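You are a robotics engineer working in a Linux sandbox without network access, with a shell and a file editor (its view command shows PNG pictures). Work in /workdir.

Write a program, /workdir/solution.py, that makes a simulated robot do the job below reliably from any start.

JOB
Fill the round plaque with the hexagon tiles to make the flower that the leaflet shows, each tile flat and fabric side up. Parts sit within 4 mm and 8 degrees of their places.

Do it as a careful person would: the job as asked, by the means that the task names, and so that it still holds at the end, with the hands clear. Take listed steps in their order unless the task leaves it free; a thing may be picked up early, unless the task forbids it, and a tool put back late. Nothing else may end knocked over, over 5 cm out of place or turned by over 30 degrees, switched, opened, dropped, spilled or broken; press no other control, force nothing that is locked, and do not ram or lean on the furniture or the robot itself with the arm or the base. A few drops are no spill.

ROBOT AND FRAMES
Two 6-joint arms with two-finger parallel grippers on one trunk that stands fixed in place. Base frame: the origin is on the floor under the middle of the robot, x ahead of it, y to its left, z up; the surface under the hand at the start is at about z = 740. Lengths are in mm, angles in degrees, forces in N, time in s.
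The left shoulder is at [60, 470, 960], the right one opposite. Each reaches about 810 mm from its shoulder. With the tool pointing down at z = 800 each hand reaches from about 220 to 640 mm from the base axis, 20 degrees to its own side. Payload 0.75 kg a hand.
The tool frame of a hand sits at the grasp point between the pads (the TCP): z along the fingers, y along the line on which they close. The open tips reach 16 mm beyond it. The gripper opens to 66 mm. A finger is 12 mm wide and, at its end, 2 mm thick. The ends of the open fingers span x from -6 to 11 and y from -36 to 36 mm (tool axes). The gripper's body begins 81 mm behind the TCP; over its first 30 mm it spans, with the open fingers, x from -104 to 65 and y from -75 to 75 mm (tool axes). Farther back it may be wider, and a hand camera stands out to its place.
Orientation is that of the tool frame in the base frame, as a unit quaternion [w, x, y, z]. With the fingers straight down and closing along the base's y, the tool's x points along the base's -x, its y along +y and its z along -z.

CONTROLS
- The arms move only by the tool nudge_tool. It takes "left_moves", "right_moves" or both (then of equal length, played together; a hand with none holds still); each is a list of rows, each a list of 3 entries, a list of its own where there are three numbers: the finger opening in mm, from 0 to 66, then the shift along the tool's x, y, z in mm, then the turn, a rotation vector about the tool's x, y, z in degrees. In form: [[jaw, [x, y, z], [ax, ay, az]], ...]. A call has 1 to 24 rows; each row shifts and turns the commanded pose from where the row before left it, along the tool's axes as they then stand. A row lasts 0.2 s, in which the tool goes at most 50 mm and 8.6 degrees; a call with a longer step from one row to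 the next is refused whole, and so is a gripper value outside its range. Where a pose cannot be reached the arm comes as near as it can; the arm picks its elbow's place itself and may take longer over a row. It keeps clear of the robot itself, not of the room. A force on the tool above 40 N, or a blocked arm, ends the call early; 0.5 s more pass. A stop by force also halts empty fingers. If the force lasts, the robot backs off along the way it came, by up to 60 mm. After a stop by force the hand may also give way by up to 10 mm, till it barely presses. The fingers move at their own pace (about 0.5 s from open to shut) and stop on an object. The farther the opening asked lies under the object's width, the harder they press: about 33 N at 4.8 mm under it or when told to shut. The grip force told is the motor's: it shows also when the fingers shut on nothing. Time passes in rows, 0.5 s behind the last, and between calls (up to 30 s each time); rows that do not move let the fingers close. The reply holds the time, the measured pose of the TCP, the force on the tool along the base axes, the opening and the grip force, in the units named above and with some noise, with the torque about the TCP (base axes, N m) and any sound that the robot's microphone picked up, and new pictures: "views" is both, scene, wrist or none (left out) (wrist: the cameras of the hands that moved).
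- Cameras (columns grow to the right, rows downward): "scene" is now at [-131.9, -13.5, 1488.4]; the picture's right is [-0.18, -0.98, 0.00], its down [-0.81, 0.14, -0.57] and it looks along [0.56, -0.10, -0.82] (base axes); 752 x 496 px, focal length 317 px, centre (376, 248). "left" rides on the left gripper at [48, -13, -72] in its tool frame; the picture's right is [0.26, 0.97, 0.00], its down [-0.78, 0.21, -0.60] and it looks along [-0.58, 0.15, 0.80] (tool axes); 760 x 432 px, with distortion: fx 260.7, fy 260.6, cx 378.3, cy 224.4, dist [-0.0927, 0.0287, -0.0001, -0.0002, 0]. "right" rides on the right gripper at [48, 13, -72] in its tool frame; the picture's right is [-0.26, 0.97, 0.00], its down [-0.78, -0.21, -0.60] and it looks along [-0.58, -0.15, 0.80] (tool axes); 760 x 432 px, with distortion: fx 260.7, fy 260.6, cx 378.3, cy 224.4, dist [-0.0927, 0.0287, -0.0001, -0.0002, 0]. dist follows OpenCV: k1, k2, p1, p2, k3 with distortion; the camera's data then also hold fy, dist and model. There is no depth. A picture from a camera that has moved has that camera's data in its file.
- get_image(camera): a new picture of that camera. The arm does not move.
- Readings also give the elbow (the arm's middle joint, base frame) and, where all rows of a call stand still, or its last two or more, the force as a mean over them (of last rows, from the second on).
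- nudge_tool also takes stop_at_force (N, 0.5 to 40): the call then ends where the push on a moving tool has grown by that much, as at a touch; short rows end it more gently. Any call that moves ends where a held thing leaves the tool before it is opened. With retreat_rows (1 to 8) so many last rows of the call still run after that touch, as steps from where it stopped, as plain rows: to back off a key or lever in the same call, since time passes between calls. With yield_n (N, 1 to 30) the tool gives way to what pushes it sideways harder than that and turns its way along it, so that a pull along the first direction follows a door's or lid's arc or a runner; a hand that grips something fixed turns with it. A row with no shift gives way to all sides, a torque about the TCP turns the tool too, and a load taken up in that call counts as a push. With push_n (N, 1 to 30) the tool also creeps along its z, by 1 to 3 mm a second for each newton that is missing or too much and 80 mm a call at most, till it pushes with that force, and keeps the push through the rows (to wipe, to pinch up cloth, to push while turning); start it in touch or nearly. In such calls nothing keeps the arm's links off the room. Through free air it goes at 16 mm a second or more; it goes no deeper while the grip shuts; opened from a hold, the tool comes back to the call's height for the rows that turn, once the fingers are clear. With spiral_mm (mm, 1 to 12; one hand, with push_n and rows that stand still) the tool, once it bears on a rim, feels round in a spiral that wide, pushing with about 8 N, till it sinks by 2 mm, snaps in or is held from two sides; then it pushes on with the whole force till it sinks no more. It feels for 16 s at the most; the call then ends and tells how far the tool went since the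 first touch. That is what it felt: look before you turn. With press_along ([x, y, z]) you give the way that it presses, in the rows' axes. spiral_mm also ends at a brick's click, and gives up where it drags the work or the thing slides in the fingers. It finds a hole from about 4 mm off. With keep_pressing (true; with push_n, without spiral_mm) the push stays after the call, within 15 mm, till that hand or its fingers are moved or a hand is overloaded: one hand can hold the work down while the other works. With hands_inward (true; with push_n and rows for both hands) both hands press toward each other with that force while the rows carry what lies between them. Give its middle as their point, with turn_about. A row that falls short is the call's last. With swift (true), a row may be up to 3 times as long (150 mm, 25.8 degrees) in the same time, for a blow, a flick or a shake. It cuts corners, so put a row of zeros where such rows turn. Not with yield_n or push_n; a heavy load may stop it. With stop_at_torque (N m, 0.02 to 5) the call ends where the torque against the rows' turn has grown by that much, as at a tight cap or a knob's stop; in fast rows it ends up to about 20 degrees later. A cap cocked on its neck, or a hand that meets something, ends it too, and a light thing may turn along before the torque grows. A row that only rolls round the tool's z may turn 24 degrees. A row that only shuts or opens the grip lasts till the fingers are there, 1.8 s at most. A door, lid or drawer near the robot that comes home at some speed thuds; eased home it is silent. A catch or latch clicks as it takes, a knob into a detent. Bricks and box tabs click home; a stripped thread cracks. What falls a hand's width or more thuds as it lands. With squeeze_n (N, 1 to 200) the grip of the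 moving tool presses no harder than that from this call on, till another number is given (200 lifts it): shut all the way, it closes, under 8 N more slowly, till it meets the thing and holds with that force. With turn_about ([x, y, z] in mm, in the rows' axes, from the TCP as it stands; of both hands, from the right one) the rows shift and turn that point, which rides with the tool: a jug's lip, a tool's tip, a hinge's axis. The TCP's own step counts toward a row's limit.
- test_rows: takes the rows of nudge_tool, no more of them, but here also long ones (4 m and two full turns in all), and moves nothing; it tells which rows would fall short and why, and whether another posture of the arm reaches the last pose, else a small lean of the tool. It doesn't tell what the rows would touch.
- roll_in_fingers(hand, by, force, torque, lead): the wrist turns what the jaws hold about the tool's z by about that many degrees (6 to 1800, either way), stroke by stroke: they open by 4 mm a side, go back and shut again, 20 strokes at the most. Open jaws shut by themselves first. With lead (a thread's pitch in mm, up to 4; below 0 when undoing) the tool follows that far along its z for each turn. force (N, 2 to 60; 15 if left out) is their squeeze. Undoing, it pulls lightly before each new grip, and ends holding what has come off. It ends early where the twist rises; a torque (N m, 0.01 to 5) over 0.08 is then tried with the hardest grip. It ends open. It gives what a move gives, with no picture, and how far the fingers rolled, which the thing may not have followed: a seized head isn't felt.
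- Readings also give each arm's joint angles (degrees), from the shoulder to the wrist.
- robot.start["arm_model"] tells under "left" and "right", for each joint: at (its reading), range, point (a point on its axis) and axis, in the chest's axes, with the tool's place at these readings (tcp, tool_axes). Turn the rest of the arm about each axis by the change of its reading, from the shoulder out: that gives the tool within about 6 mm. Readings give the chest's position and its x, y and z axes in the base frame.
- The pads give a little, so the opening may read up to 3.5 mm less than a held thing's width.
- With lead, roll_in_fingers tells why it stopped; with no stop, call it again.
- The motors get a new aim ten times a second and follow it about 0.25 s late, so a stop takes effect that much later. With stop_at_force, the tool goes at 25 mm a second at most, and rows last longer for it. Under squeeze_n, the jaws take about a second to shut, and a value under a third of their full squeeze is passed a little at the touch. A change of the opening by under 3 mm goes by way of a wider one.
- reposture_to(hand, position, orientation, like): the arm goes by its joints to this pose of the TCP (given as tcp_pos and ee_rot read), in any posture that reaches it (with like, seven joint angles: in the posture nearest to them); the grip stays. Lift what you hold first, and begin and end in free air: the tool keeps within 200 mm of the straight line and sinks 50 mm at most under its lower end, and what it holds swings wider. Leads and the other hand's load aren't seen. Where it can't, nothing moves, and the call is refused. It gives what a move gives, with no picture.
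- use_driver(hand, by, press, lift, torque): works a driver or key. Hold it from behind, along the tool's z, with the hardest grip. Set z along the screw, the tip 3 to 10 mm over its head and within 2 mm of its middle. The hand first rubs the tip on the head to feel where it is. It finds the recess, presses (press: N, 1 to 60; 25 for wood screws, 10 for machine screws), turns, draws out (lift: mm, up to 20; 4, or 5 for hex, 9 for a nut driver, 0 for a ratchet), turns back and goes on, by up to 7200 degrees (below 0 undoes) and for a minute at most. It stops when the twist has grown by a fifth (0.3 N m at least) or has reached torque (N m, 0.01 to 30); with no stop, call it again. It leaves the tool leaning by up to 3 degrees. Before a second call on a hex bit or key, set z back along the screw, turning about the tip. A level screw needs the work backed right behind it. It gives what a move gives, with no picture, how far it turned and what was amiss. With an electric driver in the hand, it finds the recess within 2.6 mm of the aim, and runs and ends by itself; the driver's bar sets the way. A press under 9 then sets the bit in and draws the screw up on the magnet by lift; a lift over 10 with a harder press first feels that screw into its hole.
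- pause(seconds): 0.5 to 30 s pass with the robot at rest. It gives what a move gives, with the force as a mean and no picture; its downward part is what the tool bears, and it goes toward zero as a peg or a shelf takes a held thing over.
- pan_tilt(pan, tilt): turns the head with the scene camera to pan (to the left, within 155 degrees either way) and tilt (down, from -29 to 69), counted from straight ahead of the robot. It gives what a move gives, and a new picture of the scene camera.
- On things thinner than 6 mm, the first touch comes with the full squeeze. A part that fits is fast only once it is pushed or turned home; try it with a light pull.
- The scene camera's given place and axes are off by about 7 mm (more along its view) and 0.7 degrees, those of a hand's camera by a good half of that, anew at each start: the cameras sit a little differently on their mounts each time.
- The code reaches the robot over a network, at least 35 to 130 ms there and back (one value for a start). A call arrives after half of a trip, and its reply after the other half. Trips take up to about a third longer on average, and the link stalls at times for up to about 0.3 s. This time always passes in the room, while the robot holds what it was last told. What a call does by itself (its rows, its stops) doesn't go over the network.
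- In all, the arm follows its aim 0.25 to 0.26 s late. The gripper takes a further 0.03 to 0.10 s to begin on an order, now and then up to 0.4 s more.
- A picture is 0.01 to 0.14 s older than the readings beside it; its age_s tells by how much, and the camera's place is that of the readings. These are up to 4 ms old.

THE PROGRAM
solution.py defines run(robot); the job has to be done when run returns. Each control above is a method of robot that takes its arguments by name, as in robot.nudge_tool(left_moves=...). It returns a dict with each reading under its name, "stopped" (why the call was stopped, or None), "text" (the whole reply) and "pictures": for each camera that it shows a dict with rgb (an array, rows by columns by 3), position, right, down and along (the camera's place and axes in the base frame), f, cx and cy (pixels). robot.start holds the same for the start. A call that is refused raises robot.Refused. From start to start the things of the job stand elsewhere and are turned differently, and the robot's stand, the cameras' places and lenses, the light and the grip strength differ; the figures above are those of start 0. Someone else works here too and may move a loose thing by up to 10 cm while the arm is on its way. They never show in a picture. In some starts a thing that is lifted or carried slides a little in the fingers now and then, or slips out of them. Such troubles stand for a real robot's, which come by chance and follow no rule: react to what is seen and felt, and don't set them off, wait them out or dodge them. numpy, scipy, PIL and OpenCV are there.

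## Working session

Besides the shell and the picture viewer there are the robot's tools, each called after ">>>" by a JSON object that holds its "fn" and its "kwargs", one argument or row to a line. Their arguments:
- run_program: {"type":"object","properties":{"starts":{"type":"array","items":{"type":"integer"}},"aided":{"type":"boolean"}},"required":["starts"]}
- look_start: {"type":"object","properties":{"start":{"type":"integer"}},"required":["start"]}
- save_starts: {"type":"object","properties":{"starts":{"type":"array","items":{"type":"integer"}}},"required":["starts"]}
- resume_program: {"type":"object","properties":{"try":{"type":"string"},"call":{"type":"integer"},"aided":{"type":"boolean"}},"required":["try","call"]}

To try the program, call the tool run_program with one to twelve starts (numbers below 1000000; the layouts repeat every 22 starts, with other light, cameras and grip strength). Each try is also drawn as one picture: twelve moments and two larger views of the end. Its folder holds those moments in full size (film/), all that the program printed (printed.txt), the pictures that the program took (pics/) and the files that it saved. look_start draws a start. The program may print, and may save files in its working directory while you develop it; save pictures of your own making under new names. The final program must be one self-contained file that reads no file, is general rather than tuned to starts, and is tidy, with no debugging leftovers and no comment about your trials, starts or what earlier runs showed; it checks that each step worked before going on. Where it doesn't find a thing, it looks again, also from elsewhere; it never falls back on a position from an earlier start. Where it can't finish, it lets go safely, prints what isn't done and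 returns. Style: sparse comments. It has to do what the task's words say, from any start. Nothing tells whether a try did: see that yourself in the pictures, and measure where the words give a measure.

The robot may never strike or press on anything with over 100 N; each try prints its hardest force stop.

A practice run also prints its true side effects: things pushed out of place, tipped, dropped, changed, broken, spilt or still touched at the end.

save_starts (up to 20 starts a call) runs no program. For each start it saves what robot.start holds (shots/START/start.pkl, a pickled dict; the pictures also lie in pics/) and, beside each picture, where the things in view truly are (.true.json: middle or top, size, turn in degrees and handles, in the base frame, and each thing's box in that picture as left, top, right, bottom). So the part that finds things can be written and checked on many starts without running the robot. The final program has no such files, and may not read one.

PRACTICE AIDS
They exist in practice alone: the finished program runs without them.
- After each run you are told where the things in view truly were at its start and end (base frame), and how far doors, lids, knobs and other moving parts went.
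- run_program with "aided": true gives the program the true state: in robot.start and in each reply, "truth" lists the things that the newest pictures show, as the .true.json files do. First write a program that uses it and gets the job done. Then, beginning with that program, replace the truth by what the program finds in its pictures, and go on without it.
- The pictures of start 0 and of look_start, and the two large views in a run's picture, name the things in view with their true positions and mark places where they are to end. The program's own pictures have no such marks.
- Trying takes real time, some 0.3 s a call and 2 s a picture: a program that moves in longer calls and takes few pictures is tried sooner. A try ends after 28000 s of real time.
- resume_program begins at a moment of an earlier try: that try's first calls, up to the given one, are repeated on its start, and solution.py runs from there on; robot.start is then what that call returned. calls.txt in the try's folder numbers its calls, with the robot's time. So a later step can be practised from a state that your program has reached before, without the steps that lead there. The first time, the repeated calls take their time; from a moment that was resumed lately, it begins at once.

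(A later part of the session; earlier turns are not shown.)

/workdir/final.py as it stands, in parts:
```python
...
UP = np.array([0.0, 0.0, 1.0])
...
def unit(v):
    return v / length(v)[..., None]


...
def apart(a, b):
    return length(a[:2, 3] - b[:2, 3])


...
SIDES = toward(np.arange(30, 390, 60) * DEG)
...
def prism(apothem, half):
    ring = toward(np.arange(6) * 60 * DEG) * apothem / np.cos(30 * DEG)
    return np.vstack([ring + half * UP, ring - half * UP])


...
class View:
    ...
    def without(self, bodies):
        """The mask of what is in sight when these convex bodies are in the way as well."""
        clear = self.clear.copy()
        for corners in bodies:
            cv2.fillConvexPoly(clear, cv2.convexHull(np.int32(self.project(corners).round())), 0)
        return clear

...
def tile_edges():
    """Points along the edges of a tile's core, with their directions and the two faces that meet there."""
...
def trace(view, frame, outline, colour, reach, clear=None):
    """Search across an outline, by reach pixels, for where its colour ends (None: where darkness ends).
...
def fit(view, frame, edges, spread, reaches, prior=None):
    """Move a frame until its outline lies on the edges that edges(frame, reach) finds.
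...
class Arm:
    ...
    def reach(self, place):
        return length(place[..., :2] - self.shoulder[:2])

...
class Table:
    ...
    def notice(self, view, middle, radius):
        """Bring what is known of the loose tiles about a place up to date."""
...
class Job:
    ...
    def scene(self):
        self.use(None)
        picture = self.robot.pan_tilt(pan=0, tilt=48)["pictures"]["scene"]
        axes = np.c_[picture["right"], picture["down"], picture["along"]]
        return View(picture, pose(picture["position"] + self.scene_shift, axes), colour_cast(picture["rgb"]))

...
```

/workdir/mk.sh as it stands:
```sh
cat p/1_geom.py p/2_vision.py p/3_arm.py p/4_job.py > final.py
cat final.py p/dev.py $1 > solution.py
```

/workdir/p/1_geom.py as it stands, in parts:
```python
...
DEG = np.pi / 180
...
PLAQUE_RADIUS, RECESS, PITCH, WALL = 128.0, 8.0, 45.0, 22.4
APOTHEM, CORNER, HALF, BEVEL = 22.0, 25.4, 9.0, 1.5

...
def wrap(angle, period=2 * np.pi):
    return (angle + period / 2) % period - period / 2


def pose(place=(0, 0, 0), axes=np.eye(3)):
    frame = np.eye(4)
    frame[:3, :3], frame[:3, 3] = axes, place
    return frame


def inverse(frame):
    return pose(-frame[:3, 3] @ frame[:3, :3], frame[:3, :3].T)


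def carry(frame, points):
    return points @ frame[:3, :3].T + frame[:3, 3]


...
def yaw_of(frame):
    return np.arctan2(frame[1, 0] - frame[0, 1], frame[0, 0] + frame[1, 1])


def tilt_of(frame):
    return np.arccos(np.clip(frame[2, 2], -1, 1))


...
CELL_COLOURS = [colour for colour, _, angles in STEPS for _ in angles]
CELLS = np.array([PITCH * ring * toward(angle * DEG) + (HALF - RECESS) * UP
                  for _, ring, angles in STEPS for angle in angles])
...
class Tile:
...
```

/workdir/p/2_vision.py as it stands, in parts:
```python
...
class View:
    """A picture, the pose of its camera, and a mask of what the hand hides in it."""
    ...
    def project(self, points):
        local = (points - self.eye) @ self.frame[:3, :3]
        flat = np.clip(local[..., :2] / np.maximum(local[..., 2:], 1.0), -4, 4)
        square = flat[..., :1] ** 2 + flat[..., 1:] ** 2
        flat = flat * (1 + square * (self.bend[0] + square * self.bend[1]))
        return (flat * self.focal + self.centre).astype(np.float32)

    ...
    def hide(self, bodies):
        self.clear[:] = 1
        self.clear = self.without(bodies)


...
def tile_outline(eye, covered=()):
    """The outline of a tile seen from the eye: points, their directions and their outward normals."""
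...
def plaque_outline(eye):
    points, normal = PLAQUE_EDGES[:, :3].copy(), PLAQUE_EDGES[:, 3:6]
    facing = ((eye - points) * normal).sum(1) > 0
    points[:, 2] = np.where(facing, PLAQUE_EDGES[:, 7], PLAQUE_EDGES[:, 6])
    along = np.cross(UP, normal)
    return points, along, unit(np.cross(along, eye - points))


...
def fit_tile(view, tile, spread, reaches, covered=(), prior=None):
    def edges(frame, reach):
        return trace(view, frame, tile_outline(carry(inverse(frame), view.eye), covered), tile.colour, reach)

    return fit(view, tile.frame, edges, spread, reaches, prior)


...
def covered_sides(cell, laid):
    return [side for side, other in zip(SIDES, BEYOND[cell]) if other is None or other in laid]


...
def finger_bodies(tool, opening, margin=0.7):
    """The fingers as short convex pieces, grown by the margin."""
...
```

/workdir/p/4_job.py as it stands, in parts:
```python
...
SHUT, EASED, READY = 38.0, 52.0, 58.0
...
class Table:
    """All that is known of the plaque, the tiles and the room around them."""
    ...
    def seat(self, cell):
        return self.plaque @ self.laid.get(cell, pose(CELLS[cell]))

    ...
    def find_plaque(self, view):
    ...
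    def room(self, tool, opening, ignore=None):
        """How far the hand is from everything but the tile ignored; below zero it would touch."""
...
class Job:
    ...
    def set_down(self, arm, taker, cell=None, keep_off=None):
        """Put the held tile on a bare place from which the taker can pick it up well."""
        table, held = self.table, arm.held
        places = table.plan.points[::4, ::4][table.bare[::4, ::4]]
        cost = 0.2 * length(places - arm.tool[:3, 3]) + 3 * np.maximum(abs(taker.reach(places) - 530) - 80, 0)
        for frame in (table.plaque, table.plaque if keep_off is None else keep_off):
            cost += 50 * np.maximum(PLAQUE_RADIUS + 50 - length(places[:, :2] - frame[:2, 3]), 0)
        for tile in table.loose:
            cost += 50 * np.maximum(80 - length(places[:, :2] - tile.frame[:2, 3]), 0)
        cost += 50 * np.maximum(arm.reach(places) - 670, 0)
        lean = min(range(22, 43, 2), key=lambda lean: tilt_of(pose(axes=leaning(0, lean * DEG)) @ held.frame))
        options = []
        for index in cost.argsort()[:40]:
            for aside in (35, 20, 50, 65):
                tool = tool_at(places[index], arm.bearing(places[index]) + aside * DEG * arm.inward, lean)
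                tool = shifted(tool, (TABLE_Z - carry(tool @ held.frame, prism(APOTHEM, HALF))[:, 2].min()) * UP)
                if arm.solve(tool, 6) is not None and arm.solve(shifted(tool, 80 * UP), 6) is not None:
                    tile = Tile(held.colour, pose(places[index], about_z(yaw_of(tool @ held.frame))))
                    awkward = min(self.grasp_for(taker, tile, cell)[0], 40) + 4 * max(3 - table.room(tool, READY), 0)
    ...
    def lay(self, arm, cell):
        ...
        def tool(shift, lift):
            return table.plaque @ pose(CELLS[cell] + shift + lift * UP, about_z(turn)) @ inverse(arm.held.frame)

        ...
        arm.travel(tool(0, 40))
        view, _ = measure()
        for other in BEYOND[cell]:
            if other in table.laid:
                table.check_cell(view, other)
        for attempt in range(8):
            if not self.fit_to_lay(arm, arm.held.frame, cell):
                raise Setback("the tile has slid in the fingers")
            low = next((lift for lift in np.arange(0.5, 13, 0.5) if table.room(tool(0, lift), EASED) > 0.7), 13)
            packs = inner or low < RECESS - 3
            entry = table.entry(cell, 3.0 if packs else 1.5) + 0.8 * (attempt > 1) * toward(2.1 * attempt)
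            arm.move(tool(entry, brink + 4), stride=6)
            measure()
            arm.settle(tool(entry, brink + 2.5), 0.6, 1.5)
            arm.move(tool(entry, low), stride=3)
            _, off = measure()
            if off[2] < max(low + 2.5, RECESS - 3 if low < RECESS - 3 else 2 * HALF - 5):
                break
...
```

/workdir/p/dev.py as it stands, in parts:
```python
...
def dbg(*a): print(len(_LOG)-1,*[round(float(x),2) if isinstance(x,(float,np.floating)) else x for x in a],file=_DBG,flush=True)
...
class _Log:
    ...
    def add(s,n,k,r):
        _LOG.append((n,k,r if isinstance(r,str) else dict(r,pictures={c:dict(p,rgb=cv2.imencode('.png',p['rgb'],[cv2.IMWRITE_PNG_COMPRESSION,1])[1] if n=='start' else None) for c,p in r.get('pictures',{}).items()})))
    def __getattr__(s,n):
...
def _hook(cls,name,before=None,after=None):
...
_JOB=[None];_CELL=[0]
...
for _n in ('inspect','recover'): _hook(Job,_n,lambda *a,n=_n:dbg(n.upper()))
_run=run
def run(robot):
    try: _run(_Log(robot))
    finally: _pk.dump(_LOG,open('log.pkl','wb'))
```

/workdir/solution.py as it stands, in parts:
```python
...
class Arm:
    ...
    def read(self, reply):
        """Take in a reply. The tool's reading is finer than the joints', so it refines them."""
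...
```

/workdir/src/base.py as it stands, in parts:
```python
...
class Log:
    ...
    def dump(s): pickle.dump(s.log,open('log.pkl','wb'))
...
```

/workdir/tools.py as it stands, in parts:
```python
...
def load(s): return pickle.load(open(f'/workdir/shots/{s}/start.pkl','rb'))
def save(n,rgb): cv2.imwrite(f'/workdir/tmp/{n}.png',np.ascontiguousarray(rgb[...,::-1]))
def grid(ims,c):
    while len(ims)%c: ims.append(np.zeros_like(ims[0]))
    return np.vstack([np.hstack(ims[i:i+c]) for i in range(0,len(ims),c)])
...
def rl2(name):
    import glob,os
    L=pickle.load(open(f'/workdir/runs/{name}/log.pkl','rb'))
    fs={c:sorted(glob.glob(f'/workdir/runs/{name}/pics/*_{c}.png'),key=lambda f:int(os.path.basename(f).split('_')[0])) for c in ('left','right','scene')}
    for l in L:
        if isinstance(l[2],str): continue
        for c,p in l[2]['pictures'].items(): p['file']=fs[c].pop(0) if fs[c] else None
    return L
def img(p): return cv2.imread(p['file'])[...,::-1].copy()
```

```bash
cd /workdir && python - <<'E'
s=open('p/dev.py').read()
s=s.replace("_run=run\n","""import copy as _cp
_SNAP={}
def _snap(v,a):
    t=_JOB[0].table
    _SNAP[len(_LOG)-1]=dict(side=a.side,frame=v.frame,cast=a.cast,tool=a.tool,opening=a.opening,plaque=t.plaque,laid=dict(t.laid),loose=[(x.colour,x.frame) for x in t.loose],held=a.held and (a.held.colour,a.held.frame.copy()),cell=_CELL[0],by=[f.name for f in __import__('traceback').extract_stack() if f.name not in('new','_snap')][-4:])
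_hook(Arm,'look',None,_snap)
_run=run
""").replace("finally: _pk.dump(_LOG,open('log.pkl','wb'))","finally: _pk.dump(_LOG,open('log.pkl','wb')); _pk.dump(_SNAP,open('snap.pkl','wb'))")
open('p/dev.py','w').write(s)
E
cat > replay.py <<'E'
import sys,os,shutil
from tools import *
name=sys.argv[1]; L=rl2(name)
class R:
    class Refused(Exception): pass
    def __init__(s): s.i=0; s.start=s.rep(L[0])
    def rep(s,l): return dict(l[2],pictures={c:dict(p,rgb=img(p)) for c,p in l[2]['pictures'].items()})
    def __getattr__(s,n):
        def f(**k):
            s.i+=1; l=L[s.i]; assert l[0]==n,(s.i,l[0],n); return s.rep(l)
        return f
src=open('/workdir/solution.py').read()
os.makedirs('/workdir/tmp/rp',exist_ok=True); os.chdir('/workdir/tmp/rp')
exec(src); 
try: run(R())
finally: shutil.copy('snap.pkl',f'/workdir/runs/{name}/snap.pkl')
E
cat > off.py <<'E'
from tools import *
exec(open('/workdir/p/1_geom.py').read()+open('/workdir/p/2_vision.py').read()+open('/workdir/p/3_arm.py').read()+open('/workdir/p/4_job.py').read())
np.set_printoptions(precision=2,suppress=True,linewidth=200)
def F(v,n=1): return '['+' '.join(f'{x:.{n}f}' for x in np.ravel(v))+']'
def P(T): return F(T[:3,3])+f' y{wrap(yaw_of(T),60*DEG)/DEG:.1f} t{tilt_of(T)/DEG:.1f}'
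class Run:
    def __init__(s,name):
        s.name=name; s.L=rl2(name); s.S=pickle.load(open(f'/workdir/runs/{name}/snap.pkl','rb'))
    def view(s,i):
        n=s.S[i]; p=s.L[i][2]['pictures'][n['side']]; p=dict(p,rgb=img(p))
        v=View(p,n['frame'],n['cast']); v.hide(finger_bodies(n['tool'],n['opening'])); v.raw=p['rgb']; return v,n
def crop(v,place,r=70,k=4,marks=()):
    c=np.int32(v.project(np.asarray(place,float)).round()); x0,y0=c-r
    M=np.array([[k,0,-(x0-.5)*k-.5],[0,k,-(y0-.5)*k-.5]],float)
    im=cv2.warpAffine(v.raw,M,(2*r*k,2*r*k),flags=cv2.INTER_CUBIC)
    for pts,col in marks:
        for u in v.project(pts): cv2.circle(im,tuple(np.int32((M@np.r_[u,1]).round())),1,col,-1)
    return im
def tmark(v,frame,cov=(),col=(0,255,255)): return carry(frame,tile_outline(carry(inverse(frame),v.eye),cov)[0]),col
def pmark(v,frame,col=(255,255,0)): return carry(frame,plaque_outline(carry(inverse(frame),v.eye))[0]),col
E
sh mk.sh; time python replay.py 011_start0; cat > t7.py <<'E'
from off import *
r=Run('011_start0'); ims=[]
for i in (56,92,255,492,542,593):
    v,n=r.view(i); T=Table(); T.plaque=n['plaque']; T.laid=n['laid']; T.find_plaque(v); c=n['cell']; cov=covered_sides(c,T.laid)
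    f=fit_tile(v,Tile(CELL_COLOURS[c],T.seat(c)),(1.5,1.5,.1,.1,.1,3),(6,3,2),cov)
    g=fit_tile(v,Tile(CELL_COLOURS[c],T.seat(c)),(3,3,3,3,3,3),(10,6,3,2),cov)
    print(i,c,P(pose(-CELLS[c])@inverse(T.plaque)@f.frame),f.share,P(pose(-CELLS[c])@inverse(T.plaque)@g.frame),g.share)
    ims.append(crop(v,T.seat(c)[:3,3],70,3,[tmark(v,f.frame,cov),pmark(v,T.plaque)]))
save('a',grid(ims,3))
E
python t7.py
```

```text
Looking again: a green tile does not sit flat.
Looking again: a pink tile does not sit flat.
Looking again: a pink tile does not sit flat.
56 0 [-1.6 -0.9 -0.0] y1.6 t0.0 0.34674442236438396 [-6.1 -0.9 -0.7] y1.4 t0.9 0.857546973375721
92 0 [0.1 0.5 -0.1] y-0.4 t0.0 0.6705867589238652 [0.1 0.7 -1.6] y-0.1 t0.5 0.8375252549518022
255 10 [0.6 1.0 -0.0] y1.2 t0.0 0.6263348948936035 [0.6 1.2 -1.3] y0.6 t1.1 0.7107608647372139
492 15 [-0.5 1.4 -0.0] y-0.1 t0.0 0.5155686729670127 [-0.6 1.3 -0.6] y-0.1 t0.8 0.7032535720495242
542 17 [-0.1 0.3 -0.0] y-0.5 t0.0 0.5422959460632787 [-0.2 0.4 -1.3] y-0.5 t3.1 0.7786676717432136
593 18 [-0.0 0.4 -0.1] y-0.1 t0.0 0.6828198365855324 [-0.1 0.7 -2.0] y-0.3 t1.0 0.8679916751726013
real	0m13.077s
user	0m12.862s
sys	0m0.224s
```

View /workdir/tmp/a.png

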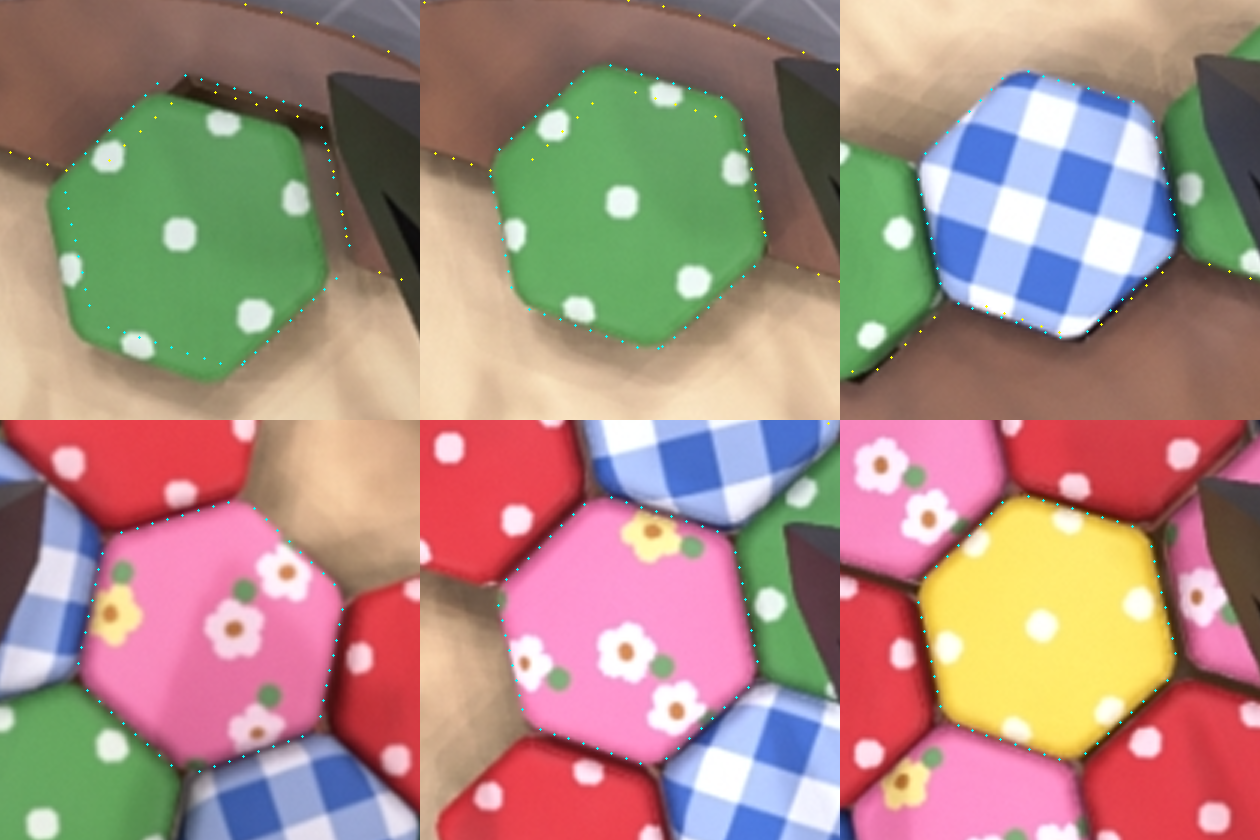

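```bash
cd /workdir && cat > t8.py <<'E'
import off
from off import *
r=Run('011_start0'); cases=[]
for i,n in r.S.items():
    if n['by'][-1]=='lay' or 'inspect' in n['by']:
        v,n=r.view(i); T=Table(); T.plaque=n['plaque']; T.laid=dict(n['laid'])
        cells=[n['cell']] if n['by'][-1]=='lay' else []
        if i==56: continue
        if not cells: continue
        allc={**T.laid,cells[0]:pose(CELLS[cells[0]])}
        def edges(frame,reach):
            return trace(v,frame,plaque_outline(carry(inverse(frame),v.eye)),'rim',reach,v.without(carry(frame@s,prism(23,9)) for s in allc.values()))
        f=fit(v,T.plaque,edges,(8,8,3,.5,.5,4),(12,6,3,2)); T.plaque=f.frame
        cases.append((v,T,cells[0],i)); 
for ap,bev in ((22,1.5),(21.8,1.5),(21.7,1.5),(21.6,1.5),(22,2.5),(22,3),(21.8,2.5),(21.8,2),(21.6,1),(22,4),(21.9,3)):
    off.APOTHEM,off.BEVEL=ap,bev; off.TILE_EDGES=off.tile_edges(); out=[]
    for v,T,c,i in cases:
        cov=covered_sides(c,T.laid)
        f=fit_tile(v,Tile(CELL_COLOURS[c],T.seat(c)),(1.5,1.5,.1,.1,.1,3),(6,3,2),cov)
        g=fit_tile(v,Tile(CELL_COLOURS[c],T.seat(c)),(3,3,3,3,3,3),(10,6,3,2),cov)
        s=inverse(T.plaque)@g.frame
        out.append((f.share,g.share,s[2,3]-1,tilt_of(s)/DEG))
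    out=np.array(out); print(ap,bev,out.mean(0),out.min(0),out.max(0))
    if ap==21.7: print(np.c_[[c[2] for c in cases],out])
E
python t8.py
```

```text
22 1.5 [ 0.65  0.77 -1.28  1.12] [ 0.53  0.67 -1.96  0.09] [ 0.77  0.87 -0.77  2.69]
21.8 1.5 [ 0.76  0.77 -0.11  1.16] [ 0.65  0.67 -0.73  0.11] [0.86 0.87 0.46 3.03]
21.7 1.5 [0.76 0.77 0.47 1.13] [ 0.63  0.67 -0.12  0.16] [0.87 0.87 1.06 2.95]
[[ 0.    0.84  0.84  0.15  0.16]
 [ 2.    0.8   0.81  0.1   0.2 ]
 [ 3.    0.86  0.87  0.14  0.58]
 [ 1.    0.77  0.78  0.46  0.66]
 [ 4.    0.82  0.84  0.37  0.17]
 [ 5.    0.87  0.86  0.44  0.28]
 [10.    0.7   0.71  0.64  1.01]
 [ 8.    0.72  0.73  0.44  1.57]
 [ 9.    0.63  0.67  0.73  0.26]
 [ 6.    0.67  0.69  0.34  1.03]
 [11.    0.69  0.67 -0.12  1.38]
 [ 7.    0.67  0.69  0.72  1.55]
 [13.    0.68  0.75  0.69  1.61]
 [12.    0.8   0.86  1.06  2.47]
 [14.    0.77  0.78  0.82  1.14]
 [15.    0.72  0.71  0.92  2.16]
 [17.    0.76  0.78  0.45  2.95]
 [16.    0.74  0.75  0.77  1.12]
 [18.    0.86  0.87 -0.11  1.23]]
21.6 1.5 [0.71 0.77 1.05 1.15] [0.58 0.67 0.44 0.13] [0.84 0.87 1.73 2.86]
22 2.5 [ 0.74  0.77 -0.44  1.1 ] [ 0.62  0.66 -1.14  0.1 ] [0.85 0.87 0.05 3.2 ]
22 3 [ 0.76  0.77 -0.02  1.06] [ 0.65  0.67 -0.73  0.14] [0.85 0.86 0.43 2.98]
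21.8 2.5 [0.74 0.77 0.77 1.12] [0.62 0.66 0.1  0.05] [0.85 0.87 1.36 3.19]
21.8 2 [0.76 0.77 0.33 1.14] [ 0.66  0.66 -0.32  0.1 ] [0.87 0.87 0.96 3.14]
21.6 1 [0.76 0.77 0.61 1.15] [ 0.65  0.67 -0.04  0.09] [0.86 0.87 1.27 2.77]
22 4 [0.73 0.76 0.84 1.13] [0.62 0.67 0.15 0.23] [0.83 0.87 1.29 3.03]
21.9 3 [0.75 0.77 0.58 1.06] [ 0.66  0.67 -0.09  0.1 ] [0.86 0.86 1.03 3.01]
```

```bash
cd /workdir && cat > t9.py <<'E'
import off
from off import *
r=Run('011_start0'); cases=[]
for i,n in r.S.items():
    if n['by'][-1]=='check_held' and n['by'][-2]=='pick':
        v,n=r.view(i); cases.append(('held',v,Tile(n['held'][0],n['tool']@n['held'][1])))
    if n['by'][-1]=='hover' and n['by'][-2]=='pick':
        v,n=r.view(i); T=Table(); T.plaque=n['plaque']; T.laid=n['laid']
        for t in T.notice(v,n['tool'][:3,3],125):
            if tilt_of(t.frame)<.05: cases.append(('near' if apart(t.frame,n['tool'])<60 else 'far',v,t))
def te(ap,bt,bb):
    def outline(eye,covered=()):
        points, along, face, side = E
        sight = eye - points
        keep = ((sight * face).sum(1) > B) != ((sight * side).sum(1) > B)
        points, along,b = points[keep], along[keep],B[keep]
        out = unit(np.cross(sight[keep], along))
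        out *= np.sign((out * points).sum(1))[:, None]
        return points + b[:,None] * out, along, out
    corners=np.vstack([prism(ap-bt,9-bt)[:6],prism(ap-bb,9-bb)[6:]]); rows=[];B=[]
    for k in range(6):
        after = (k + 1) % 6
        for a, b, face, count,bv in ((k, after, UP, 8,bt), (k + 6, after + 6, -UP, 8,bb), (k, k + 6, SIDES[k - 1], 2,(bt+bb)/2)):
            for part in (np.arange(count) + 0.7) / (count + 0.4):
                edge = corners[b] - corners[a]
                rows.append((corners[a] + part * edge, unit(edge), face, SIDES[k])); B.append(bv)
    E=np.moveaxis(np.array(rows), 1, 0); B=np.array(B)
    return outline
for prm in ((22,1.5,1.5),(21.8,1.5,1.5),(22,3,3),(22,3,1.5),(22,3,0.3),(21.9,2.2,2.2),(21.9,2.2,1)):
    off.tile_outline=te(*prm); out={}
    for k,v,t in cases:
        g=fit_tile(v,t,(3,3,3,3,3,3),(6,3,2,2))
        z=g.frame[2,3]; out.setdefault(k,[]).append((g.share,z-t.frame[2,3] if k=='held' else z-(760 if z>751 else 749),tilt_of(g.frame)/DEG))
    print(prm,*[(k,F(np.mean(o,0),3)) for k,o in out.items()])
E
python t9.py
```

```text
(22, 1.5, 1.5) ('near', '[0.795 -2.011 0.864]') ('held', '[0.802 0.420 1.431]') ('far', '[0.723 -4.570 1.585]')
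(21.8, 1.5, 1.5) ('near', '[0.794 -0.614 0.894]') ('held', '[0.802 1.248 1.430]') ('far', '[0.723 -3.374 1.650]')
(22, 3, 3) ('near', '[0.790 -0.627 0.903]') ('held', '[0.800 1.733 1.489]') ('far', '[0.724 -2.732 1.337]')
(22, 3, 1.5) ('near', '[0.778 -0.517 1.029]') ('held', '[0.796 1.720 1.505]') ('far', '[0.706 -3.487 1.432]')
(22, 3, 0.3) ('near', '[0.771 -0.579 1.027]') ('held', '[0.794 1.706 1.562]') ('far', '[0.685 -3.461 1.660]')
(21.9, 2.2, 2.2) ('near', '[0.795 -0.651 0.939]') ('held', '[0.797 1.449 1.462]') ('far', '[0.727 -3.485 1.437]')
(21.9, 2.2, 1) ('near', '[0.790 -0.505 1.136]') ('held', '[0.798 1.438 1.476]') ('far', '[0.707 -3.385 1.673]')
```

```bash
cd /workdir && sed -i 's/APOTHEM, CORNER, HALF, BEVEL = 22.0, 25.4, 9.0, 1.5/APOTHEM, CORNER, HALF, BEVEL = 22.0, 25.4, 9.0, 3.0/' p/1_geom.py && python - <<'E'
s=open('p/4_job.py').read()
s=s.replace("if table.room(tool(0, lift), EASED) > 0.7), 13)","if table.room(tool(0, lift), EASED) > 0.7), 13)\n            low = max(low, 1.5)")
s=s.replace("        cost += 50 * np.maximum(arm.reach(places) - 670, 0)\n","        cost += 50 * np.maximum(arm.reach(places) - 670, 0) + 50 * np.maximum(330 - places[:, 0], 0)\n")
open('p/4_job.py','w').write(s)
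E
sh mk.sh
cat > sm.sh <<'E'
for d in runs/$1_*; do echo "== $d"; grep -E "${2:-CAL|PULL|SETDOWN|SETBACK|REFUSED}" $d/dbg.txt | cut -c1-${3:-150}; done
E
```

```text
(no output)
```

>>> {"fn": "run_program", "kwargs": {
  "starts": [1,2,3,4,5,6]
}}

```text
start 1: the program ran to its end; ended at 507 s after 257 calls; force stops 0; side effects: none; picture: runs/012_start1/film.png
truly, at the start (base frame, mm): hexagon tile middle [715.0, 278.0, 760.0], turned 172.0 degrees; hexagon tile middle [660.0, -139.0, 760.0], turned -41.0 degrees; hexagon tile middle [411.0, 248.0, 749.0], turned -128.0 degrees; hexagon tile middle [678.0, -231.0, 760.0], turned 157.0 degrees; hexagon tile middle [490.0, -279.0, 760.0], turned 11.0 degrees; hexagon tile middle [737.0, -352.0, 760.0], turned -164.0 degrees; hexagon tile middle [736.0, 411.0, 760.0], turned 176.0 degrees; hexagon tile middle [654.0, 284.0, 760.0], turned 178.0 degrees; hexagon tile middle [637.0, 370.0, 760.0], turned 87.0 degrees; hexagon tile middle [416.0, -118.0, 749.0], turned -61.0 degrees; hexagon tile middle [627.0, -339.0, 760.0], turned 61.0 degrees; hexagon tile middle [562.0, 335.0, 760.0], turned -59.0 degrees; hexagon tile middle [412.0, 370.0, 749.0], turned 75.0 degrees; hexagon tile middle [499.0, 494.0, 756.0], turned 35.0 degrees; hexagon tile middle [607.0, 497.0, 755.0], turned 154.0 degrees; hexagon tile middle [510.0, -357.0, 760.0], turned 65.0 degrees
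truly, at the end (base frame, mm): hexagon tile middle [477.0, 121.0, 776.0], turned 150.0 degrees; hexagon tile middle [553.0, 165.0, 776.0], turned 31.0 degrees; hexagon tile middle [633.0, 124.0, 776.0], turned -89.0 degrees; hexagon tile middle [557.0, -12.0, 776.0], turned 151.0 degrees; hexagon tile middle [479.0, 31.0, 776.0], turned 31.0 degrees; hexagon tile middle [737.0, -352.0, 760.0], turned -164.0 degrees; hexagon tile middle [736.0, 411.0, 760.0], turned 176.0 degrees; hexagon tile middle [654.0, 284.0, 760.0], turned 178.0 degrees; hexagon tile middle [637.0, 370.0, 760.0], turned 87.0 degrees; hexagon tile middle [416.0, -118.0, 749.0], turned -61.0 degrees; hexagon tile middle [627.0, -339.0, 760.0], turned 61.0 degrees; hexagon tile middle [562.0, 335.0, 760.0], turned -59.0 degrees; hexagon tile middle [412.0, 370.0, 749.0], turned 75.0 degrees; hexagon tile middle [499.0, 494.0, 756.0], turned 34.0 degrees; hexagon tile middle [607.0, 497.0, 755.0], turned 153.0 degrees; hexagon tile middle [510.0, -357.0, 760.0], turned 65.0 degrees
Looking again: the left arm was stopped (stopped in row 5 (left hand): the held thing left the tool; the commanded pose is now the measured one).
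Looking again: the left arm was stopped (stopped in row 5 (left hand): the held thing left the tool; the commanded pose is now the measured one).
Looking again: the left arm was stopped (stopped in row 8 (left hand): the held thing left the tool; the commanded pose is now the measured one).
Looking again: a cell is out of reach.
Looking again: a cell is out of reach.
Looking again: a cell is out of reach.
Looking again: a cell is out of reach.
Looking again: a cell is out of reach.

start 2: the program ran to its end; ended at 1014 s after 683 calls; force stops 0; side effects: none; picture: runs/012_start2/film.png
truly, at the start (base frame, mm): hexagon tile middle [574.0, 294.0, 760.0], turned -180.0 degrees; hexagon tile middle [632.0, -140.0, 760.0], turned -71.0 degrees; hexagon tile middle [362.0, 207.0, 749.0], turned 36.0 degrees; hexagon tile middle [745.0, -237.0, 757.0], turned -113.0 degrees; hexagon tile middle [539.0, -331.0, 760.0], turned 32.0 degrees; hexagon tile middle [609.0, -227.0, 760.0], turned -64.0 degrees; hexagon tile middle [492.0, 316.0, 760.0], turned 105.0 degrees; hexagon tile middle [635.0, 463.0, 760.0], turned -51.0 degrees; hexagon tile middle [736.0, 413.0, 760.0], turned 163.0 degrees; hexagon tile middle [360.0, -85.0, 749.0], turned 130.0 degrees; hexagon tile middle [693.0, -356.0, 760.0], turned -20.0 degrees; hexagon tile middle [692.0, 231.0, 760.0], turned -46.0 degrees; hexagon tile middle [532.0, 410.0, 760.0], turned -74.0 degrees; hexagon tile middle [420.0, 423.0, 760.0], turned 88.0 degrees; hexagon tile middle [360.0, 346.0, 749.0], turned 85.0 degrees; hexagon tile middle [445.0, -145.0, 760.0], turned -64.0 degrees
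truly, at the end (base frame, mm): hexagon tile middle [601.0, 108.0, 776.0], turned -151.0 degrees; hexagon tile middle [443.0, 21.0, 776.0], turned -91.0 degrees; hexagon tile middle [598.0, 18.0, 776.0], turned 89.0 degrees; hexagon tile middle [523.0, 154.0, 776.0], turned 30.0 degrees; hexagon tile middle [445.0, 111.0, 776.0], turned 29.0 degrees; hexagon tile middle [520.0, -25.0, 776.0], turned -91.0 degrees; hexagon tile middle [481.0, -2.0, 776.0], turned 89.0 degrees; hexagon tile middle [484.0, 133.0, 776.0], turned -31.0 degrees; hexagon tile middle [562.0, 131.0, 776.0], turned 149.0 degrees; hexagon tile middle [559.0, -4.0, 776.0], turned 89.0 degrees; hexagon tile middle [445.0, 65.0, 776.0], turned -32.0 degrees; hexagon tile middle [600.0, 63.0, 776.0], turned -91.0 degrees; hexagon tile middle [522.0, 19.0, 776.0], turned -92.0 degrees; hexagon tile middle [561.0, 87.0, 776.0], turned 88.0 degrees; hexagon tile middle [483.0, 89.0, 776.0], turned 89.0 degrees; hexagon tile middle [560.0, 41.0, 776.0], turned -90.0 degrees
Looking again: a blue tile does not sit flat.
Looking again: a blue tile does not sit flat.
Looking again: the tile has slid in the fingers.

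start 3: the program ran to its end; ended at 732 s after 441 calls; force stops 0; side effects: none; picture: runs/012_start3/film.png
truly, at the start (base frame, mm): hexagon tile middle [453.0, 215.0, 760.0], turned -119.0 degrees; hexagon tile middle [610.0, -239.0, 760.0], turned -41.0 degrees; hexagon tile middle [367.0, 223.0, 749.0], turned -8.0 degrees; hexagon tile middle [741.0, -380.0, 759.0], turned 46.0 degrees; hexagon tile middle [371.0, -374.0, 749.0], turned -144.0 degrees; hexagon tile middle [509.0, -446.0, 760.0], turned 77.0 degrees; hexagon tile middle [608.0, 176.0, 760.0], turned 25.0 degrees; hexagon tile middle [758.0, 302.0, 755.0], turned -91.0 degrees; hexagon tile middle [677.0, 384.0, 759.0], turned -71.0 degrees; hexagon tile middle [430.0, -303.0, 760.0], turned -89.0 degrees; hexagon tile middle [455.0, -232.0, 760.0], turned -140.0 degrees; hexagon tile middle [608.0, 319.0, 760.0], turned -175.0 degrees; hexagon tile middle [410.0, 390.0, 757.0], turned -73.0 degrees; hexagon tile middle [409.0, 314.0, 760.0], turned -163.0 degrees; hexagon tile middle [551.0, 393.0, 756.0], turned 158.0 degrees; hexagon tile middle [634.0, -434.0, 760.0], turned -54.0 degrees
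truly, at the end (base frame, mm): hexagon tile middle [522.0, 26.0, 776.0], turned -90.0 degrees; hexagon tile middle [444.0, -19.0, 776.0], turned -30.0 degrees; hexagon tile middle [445.0, -109.0, 776.0], turned 29.0 degrees; hexagon tile middle [600.0, -109.0, 776.0], turned 90.0 degrees; hexagon tile middle [523.0, -153.0, 776.0], turned -150.0 degrees; hexagon tile middle [600.0, -20.0, 776.0], turned 90.0 degrees; hexagon tile middle [445.0, -64.0, 776.0], turned 29.0 degrees; hexagon tile middle [758.0, 302.0, 755.0], turned -91.0 degrees; hexagon tile middle [696.0, 396.0, 755.0], turned -87.0 degrees; hexagon tile middle [561.0, -132.0, 776.0], turned -91.0 degrees; hexagon tile middle [485.0, -131.0, 776.0], turned -150.0 degrees; hexagon tile middle [561.0, 3.0, 776.0], turned -150.0 degrees; hexagon tile middle [410.0, 391.0, 757.0], turned -73.0 degrees; hexagon tile middle [409.0, 314.0, 760.0], turned -163.0 degrees; hexagon tile middle [551.0, 393.0, 756.0], turned 158.0 degrees; hexagon tile middle [634.0, -434.0, 760.0], turned -54.0 degrees
Looking again: the blue tile is not where it was.
Looking again: the fingers hold no tile.
Looking again: the fingers hold no tile.
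Looking again: the left arm was stopped (stopped in row 4 (left hand): the held thing left the tool; the commanded pose is now the measured one).
Looking again: the fingers hold no tile.
Looking again: the blue tile is not where it was.
Looking again: the left arm was stopped (stopped in row 3 (left hand): the held thing left the tool; the commanded pose is now the measured one).
Looking again: the fingers hold no tile.

start 4: the program ran to its end; ended at 983 s after 626 calls; force stops 0; side effects: none; picture: runs/012_start4/film.png
truly, at the start (base frame, mm): hexagon tile middle [685.0, 275.0, 760.0], turned 111.0 degrees; hexagon tile middle [572.0, -439.0, 760.0], turned 121.0 degrees; hexagon tile middle [534.0, 131.0, 760.0], turned -22.0 degrees; hexagon tile middle [475.0, -280.0, 760.0], turned -1.0 degrees; hexagon tile middle [410.0, -265.0, 760.0], turned 14.0 degrees; hexagon tile middle [655.0, -497.0, 755.0], turned -8.0 degrees; hexagon tile middle [455.0, 205.0, 760.0], turned -150.0 degrees; hexagon tile middle [472.0, 398.0, 755.0], turned -160.0 degrees; hexagon tile middle [605.0, 367.0, 760.0], turned 12.0 degrees; hexagon tile middle [368.0, -346.0, 749.0], turned -50.0 degrees; hexagon tile middle [445.0, -391.0, 760.0], turned 166.0 degrees; hexagon tile middle [372.0, 82.0, 749.0], turned -78.0 degrees; hexagon tile middle [532.0, 310.0, 760.0], turned -74.0 degrees; hexagon tile middle [368.0, 176.0, 749.0], turned 168.0 degrees; hexagon tile middle [386.0, 364.0, 755.0], turned 13.0 degrees; hexagon tile middle [646.0, -421.0, 760.0], turned 16.0 degrees
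truly, at the end (base frame, mm): hexagon tile middle [520.0, 24.0, 776.0], turned 90.0 degrees; hexagon tile middle [597.0, -21.0, 776.0], turned 150.0 degrees; hexagon tile middle [442.0, -21.0, 776.0], turned -30.0 degrees; hexagon tile middle [598.0, -111.0, 776.0], turned -30.0 degrees; hexagon tile middle [519.0, -156.0, 776.0], turned -30.0 degrees; hexagon tile middle [442.0, -111.0, 776.0], turned 30.0 degrees; hexagon tile middle [480.0, 2.0, 776.0], turned -150.0 degrees; hexagon tile middle [557.0, 2.0, 776.0], turned 150.0 degrees; hexagon tile middle [441.0, -66.0, 776.0], turned -30.0 degrees; hexagon tile middle [597.0, -66.0, 776.0], turned -30.0 degrees; hexagon tile middle [558.0, -134.0, 776.0], turned -150.0 degrees; hexagon tile middle [480.0, -132.0, 776.0], turned -90.0 degrees; hexagon tile middle [559.0, -42.0, 776.0], turned -90.0 degrees; hexagon tile middle [519.0, -112.0, 776.0], turned 150.0 degrees; hexagon tile middle [482.0, -43.0, 776.0], turned -30.0 degrees; hexagon tile middle [481.0, -88.0, 776.0], turned 90.0 degrees
Looking again: the green tile is not where it was.
Looking again: the blue tile is not where it was.
Looking again: the fingers hold no tile.
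Looking again: the tile has slid in the fingers.
Looking again: the right arm cannot reach.
Looking again: the right arm cannot reach.
Looking again: the right arm cannot reach.
Looking again: the right arm cannot reach.

start 5: the program ran to its end; ended at 1068 s after 701 calls; force stops 0; side effects: none; picture: runs/012_start5/film.png
truly, at the start (base frame, mm): hexagon tile middle [356.0, 206.0, 749.0], turned -52.0 degrees; hexagon tile middle [701.0, -426.0, 760.0], turned 34.0 degrees; hexagon tile middle [735.0, 232.0, 760.0], turned -144.0 degrees; hexagon tile middle [524.0, -226.0, 760.0], turned 104.0 degrees; hexagon tile middle [355.0, -320.0, 749.0], turned 161.0 degrees; hexagon tile middle [465.0, -475.0, 760.0], turned 13.0 degrees; hexagon tile middle [361.0, -20.0, 749.0], turned -47.0 degrees; hexagon tile middle [652.0, 139.0, 760.0], turned -29.0 degrees; hexagon tile middle [642.0, 322.0, 760.0], turned 21.0 degrees; hexagon tile middle [361.0, -246.0, 749.0], turned -173.0 degrees; hexagon tile middle [746.0, -345.0, 757.0], turned 50.0 degrees; hexagon tile middle [499.0, 411.0, 749.0], turned 67.0 degrees; hexagon tile middle [371.0, 72.0, 749.0], turned 170.0 degrees; hexagon tile middle [452.0, 187.0, 760.0], turned 24.0 degrees; hexagon tile middle [355.0, -93.0, 749.0], turned -91.0 degrees; hexagon tile middle [544.0, -414.0, 760.0], turned -69.0 degrees
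truly, at the end (base frame, mm): hexagon tile middle [437.0, -19.0, 776.0], turned -31.0 degrees; hexagon tile middle [593.0, -21.0, 776.0], turned 29.0 degrees; hexagon tile middle [516.0, 25.0, 776.0], turned -151.0 degrees; hexagon tile middle [591.0, -112.0, 776.0], turned 89.0 degrees; hexagon tile middle [436.0, -109.0, 776.0], turned 149.0 degrees; hexagon tile middle [512.0, -155.0, 776.0], turned 29.0 degrees; hexagon tile middle [474.0, -132.0, 776.0], turned -91.0 degrees; hexagon tile middle [477.0, 3.0, 776.0], turned -31.0 degrees; hexagon tile middle [436.0, -64.0, 776.0], turned 29.0 degrees; hexagon tile middle [552.0, -133.0, 776.0], turned 149.0 degrees; hexagon tile middle [592.0, -67.0, 776.0], turned 89.0 degrees; hexagon tile middle [554.0, 2.0, 776.0], turned 29.0 degrees; hexagon tile middle [554.0, -44.0, 776.0], turned 149.0 degrees; hexagon tile middle [475.0, -41.0, 776.0], turned 29.0 degrees; hexagon tile middle [513.0, -110.0, 776.0], turned -152.0 degrees; hexagon tile middle [474.0, -88.0, 776.0], turned -91.0 degrees
Looking again: a blue tile does not sit flat.
Looking again: a blue tile does not sit flat.
Looking again: a blue tile does not sit flat.
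Looking again: the blue tile is not where it was.
Looking again: the tile has slid in the fingers.

start 6: the program ran to its end; ended at 830 s after 562 calls; force stops 0; side effects: none; picture: runs/012_start6/film.png
truly, at the start (base frame, mm): hexagon tile middle [472.0, 453.0, 754.0], turned 170.0 degrees; hexagon tile middle [610.0, -189.0, 760.0], turned -41.0 degrees; hexagon tile middle [364.0, 309.0, 749.0], turned 86.0 degrees; hexagon tile middle [733.0, -306.0, 760.0], turned -164.0 degrees; hexagon tile middle [392.0, -262.0, 756.0], turned -106.0 degrees; hexagon tile middle [616.0, -342.0, 760.0], turned 15.0 degrees; hexagon tile middle [349.0, 227.0, 749.0], turned 11.0 degrees; hexagon tile middle [564.0, 269.0, 760.0], turned -109.0 degrees; hexagon tile middle [702.0, 365.0, 760.0], turned -89.0 degrees; hexagon tile middle [351.0, -146.0, 749.0], turned -55.0 degrees; hexagon tile middle [689.0, -217.0, 760.0], turned 59.0 degrees; hexagon tile middle [537.0, 353.0, 760.0], turned 80.0 degrees; hexagon tile middle [358.0, 153.0, 749.0], turned 68.0 degrees; hexagon tile middle [703.0, 294.0, 760.0], turned -10.0 degrees; hexagon tile middle [361.0, 381.0, 749.0], turned 46.0 degrees; hexagon tile middle [434.0, -359.0, 760.0], turned -155.0 degrees
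truly, at the end (base frame, mm): hexagon tile middle [601.0, 32.0, 776.0], turned 90.0 degrees; hexagon tile middle [523.0, 76.0, 776.0], turned -29.0 degrees; hexagon tile middle [446.0, -60.0, 776.0], turned 90.0 degrees; hexagon tile middle [445.0, 30.0, 776.0], turned -149.0 degrees; hexagon tile middle [602.0, -58.0, 776.0], turned -150.0 degrees; hexagon tile middle [524.0, -104.0, 776.0], turned -29.0 degrees; hexagon tile middle [445.0, -15.0, 776.0], turned 31.0 degrees; hexagon tile middle [484.0, 53.0, 776.0], turned -89.0 degrees; hexagon tile middle [561.0, 54.0, 776.0], turned -89.0 degrees; hexagon tile middle [601.0, -14.0, 776.0], turned -89.0 degrees; hexagon tile middle [563.0, -81.0, 776.0], turned 90.0 degrees; hexagon tile middle [484.0, -81.0, 776.0], turned 91.0 degrees; hexagon tile middle [483.0, 8.0, 776.0], turned 91.0 degrees; hexagon tile middle [525.0, -59.0, 776.0], turned -29.0 degrees; hexagon tile middle [563.0, 9.0, 776.0], turned 31.0 degrees; hexagon tile middle [523.0, 32.0, 776.0], turned -90.0 degrees
```

```bash
cd /workdir && cat > sh.sh <<'E'
awk -v a=$2 -v b=$3 '$1>=a && $1<=b' runs/$1/dbg.txt | cut -c1-${5:-140} | grep -vE "cell [0-9]* False|${4:-XXX}"
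E
sh sm.sh 012 "CAL|PULL|SETBACK" 110
```

```text
== runs/012_start1
20 CAL [588.1 49.1 775.0] y-0.0 t0.0 [-0.7 -0.2 0.4 2.0 0.3 0.7] [-1.9 -0.3 0.1 4.1 2.7 -1.3] [-8.9 1.1 0.0]
22 PULL (180, 30)
28 SETBACK move the left arm was stopped (stopped in row 5 (left hand): the held thing left the tool; the comm
38 PULL (180, 30)
44 SETBACK move the left arm was stopped (stopped in row 5 (left hand): the held thing left the tool; the comm
54 PULL (180, 33)
61 SETBACK move the left arm was stopped (stopped in row 8 (left hand): the held thing left the tool; the comm
71 PULL (150, 42)
105 PULL (150, 0)
126 PULL (150, 0)
148 PULL (150, 0)
170 PULL (180, 0)
211 PULL (180, 0)
211 SETBACK deliver a cell is out of reach 39 0.81
221 PULL (180, 0)
221 SETBACK deliver a cell is out of reach 0 0.00
231 PULL (180, 0)
231 SETBACK deliver a cell is out of reach 0 0.00
241 PULL (180, 0)
241 SETBACK deliver a cell is out of reach 0 0.00
251 PULL (180, 0)
251 SETBACK deliver a cell is out of reach 0 0.00
== runs/012_start2
20 CAL [540.9 47.1 775.0] y-0.3 t0.0 [2.0 -0.1 -0.3 -5.7 1.3 -1.6] [-1.5 -0.4 0.2 3.0 2.0 -0.3] [-11.1 -6.9 0.
22 PULL (150, 27)
298 SETBACK lay a blue tile does not sit flat 22 0.55
339 SETBACK lay a blue tile does not sit flat 28 0.70
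384 SETBACK lay the tile has slid in the fingers 14 0.83
== runs/012_start3
20 CAL [545.1 -57.7 775.0] y-0.6 t0.0 [0.5 -0.3 -0.0 -3.2 -1.4 0.4] [-1.0 -0.2 0.3 0.0 1.0 -0.6] [8.1 -18.7 0.
22 PULL (210, 24)
292 SETBACK follow the blue tile is not where it was 20 0.42
312 SETBACK pick the fingers hold no tile 26 0.55
333 SETBACK check_held the fingers hold no tile 26 0.55
353 SETBACK move the left arm was stopped (stopped in row 4 (left hand): the held thing left the tool; the com
396 SETBACK pick the fingers hold no tile 25 0.52
413 SETBACK follow the blue tile is not where it was 20 0.43
432 SETBACK set_jaw the left arm was stopped (stopped in row 3 (left hand): the held thing left the tool; the 
435 SETBACK check_held the fingers hold no tile 25 0.53
== runs/012_start4
21 CAL [543.0 -52.5 775.0] y-0.5 t0.0 [-0.7 -0.1 0.1 1.0 -0.9 -2.6] [-1.3 -0.3 0.3 2.7 0.9 -2.9] [9.0 -7.5 0.0
23 PULL (210, 27)
84 SETBACK follow the green tile is not where it was 0 0.00
252 SETBACK follow the blue tile is not where it was 20 0.38
272 SETBACK pick the fingers hold no tile 25 0.48
428 SETBACK lay the tile has slid in the fingers 18 0.68
577 SETBACK move the right arm cannot reach 40 0.78
591 SETBACK move the right arm cannot reach 41 0.79
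605 SETBACK move the right arm cannot reach 36 0.70
619 SETBACK move the right arm cannot reach 39 0.75
== runs/012_start5
21 CAL [544.8 -54.7 775.0] y-0.8 t0.0 [0.4 -0.1 0.3 -1.7 -1.8 -9.0] [-1.9 -0.1 -0.2 3.3 1.6 2.5] [16.8 2.3 0.0
23 PULL (180, 30)
270 SETBACK lay a blue tile does not sit flat 18 0.45
308 SETBACK lay a blue tile does not sit flat 20 0.50
389 SETBACK lay a blue tile does not sit flat 23 0.56
470 SETBACK follow the blue tile is not where it was 23 0.43
496 SETBACK lay the tile has slid in the fingers 16 0.66
== runs/012_start6
20 CAL [542.1 -6.9 775.0] y-1.1 t0.0 [-1.4 0.1 0.0 1.6 -2.0 0.7] [-1.5 -0.3 0.0 2.2 2.8 0.8] [8.1 -9.9 0.0]
22 PULL (210, 24)
```

```bash
cd /workdir && sh sh.sh 012_start1 22 40 "SURVEY|cell"; sh sh.sh 012_start1 71 84 "SURVEY|cell"; cat > pv.py <<'E'
import sys
from off import *
r=Run(sys.argv[1]); ims=[]
for a in sys.argv[3:]:
    i=int(a)
    while not r.L[i][2].get('pictures'): i+=1
    p=list(r.L[i][2]['pictures'].values())[0]; im=cv2.resize(img(p),(760,432)) 
    if sys.argv[2]=='c': im=im[40:400,190:570].copy()
    cv2.putText(im,str(i),(5,20),0,.7,(0,255,255),2); ims.append(im)
save('a',grid(ims,min(len(ims),4 if sys.argv[2]=='c' else 2)))
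E
python pv.py 012_start1 f 24 32; python - <<'E'
import json,glob
for s in range(20):
    t=json.load(open(glob.glob(f'/workdir/shots/{s}/pics/*scene.true.json')[0]))
    t=t if isinstance(t,list) else t.get('things',t)
    print(s,[(x.get('middle'),x.get('turn')) for x in t if 'plaque' in str(x).lower()],end='; ')
E
```

```text
22 PULL (180, 30)
23      l move 52.0 [474.1 49.2 819.5] err [0.1 1.0 -0.5] F [1.4, -0.9, 1.9] 46.2
24   plaque [588.0 49.6 775.9] y-0.0 t0.3 h68 s0.81
25      l move 55.1 [474.0 49.6 772.6] err [1.3 1.6 1.3] F [-5.5, 5.0, 2.4] 46.2
26      l step 55.9 [474.0 49.6 770.6] err [1.3 -0.2 0.1] F [1.3, -1.2, 1.5] 46.2
28 SETBACK move the left arm was stopped (stopped in row 5 (left hand): the held thing left the tool; the commanded pose is now the measured
28 RECOVER
31      l move 62.4 [465.7 49.3 813.8] err [1.0 -0.5 -0.9] F [1.1, -1.2, -3.5] 51.7
32      l move 67.0 [431.0 636.8 976.6] err [-0.3 3.2 3.7] F [4.6, 2.6, -0.5] 51.7
33 INSPECT
34      l move 73.5 [576.3 58.9 870.0] err [-0.4 2.0 -1.7] F [-8.9, 5.0, -0.7] 66.0
35   plaque [588.2 49.4 774.8] y-0.1 t0.3 h195 s0.93
36      l move 78.9 [431.0 636.8 976.6] err [-0.4 0.6 -1.4] F [3.4, 2.8, -1.0] 66.0
37      r move 84.3 [530.6 -7.2 870.0] err [-4.7 0.0 -1.8] F [-7.0, -6.2, 0.2] 65.7
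38   plaque [588.2 50.2 775.5] y-0.0 t0.1 h141 s0.85
38 PULL (180, 30)
39      r move 90.0 [431.0 -636.8 976.6] err [-4.1 1.2 -3.3] F [4.3, -2.6, -0.4] 65.7
40      l move 95.2 [474.2 50.3 819.8] err [-0.1 0.9 1.3] F [1.2, -0.8, 1.7] 46.0
71   plaque [585.6 53.3 775.8] y0.1 t0.1 h142 s0.85
71 PULL (150, 42)
72      r move 176.1 [431.0 -636.8 976.6] err [-1.1 2.4 -9.6] F [4.3, -2.5, -0.2] 65.7
73      l move 180.9 [481.4 113.2 820.1] err [0.8 1.6 -0.9] F [1.5, -0.9, 1.7] 33.5
74   plaque [585.1 52.9 775.5] y0.1 t0.2 h45 s0.82
75      l move 183.9 [480.8 112.7 771.9] err [2.3 0.8 0.3] F [-7.0, 5.0, 1.8] 33.5
76      l step 184.8 [480.8 112.7 769.9] err [0.8 0.3 -1.0] F [3.4, -1.3, 3.8] 33.5
78      l move 189.0 [444.9 134.3 769.1] err [5.0 0.8 0.3] F [10.4, -4.4, -5.6] 16.0
79      l move 190.4 [441.7 136.1 769.1] err [5.3 0.3 0.4] F [9.6, -4.7, -5.4] 16.0
81      l move 193.1 [446.2 136.6 804.4] err [0.4 0.3 0.6] F [0.4, 0.3, -3.9] 33.7
82      l move 195.8 [537.0 83.3 850.0] err [0.2 -1.5 -0.9] F [-6.9, 4.0, 0.5] 65.6
83   plaque [551.7 76.6 775.2] y0.8 t0.2 h186 s0.95
83 PICK left green [396.0 243.0 762.0] y0.0 t0.0 0
84      l move 199.2 [383.6 251.4 830.0] err [0.7 0.2 -0.3] F [0.1, 0.2, 2.2] 65.6
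0 []; 1 []; 2 []; 3 []; 4 []; 5 []; 6 []; 7 []; 8 []; 9 []; 10 []; 11 []; 12 []; 13 []; 14 []; 15 []; 16 []; 17 []; 18 []; 19 []; 
```

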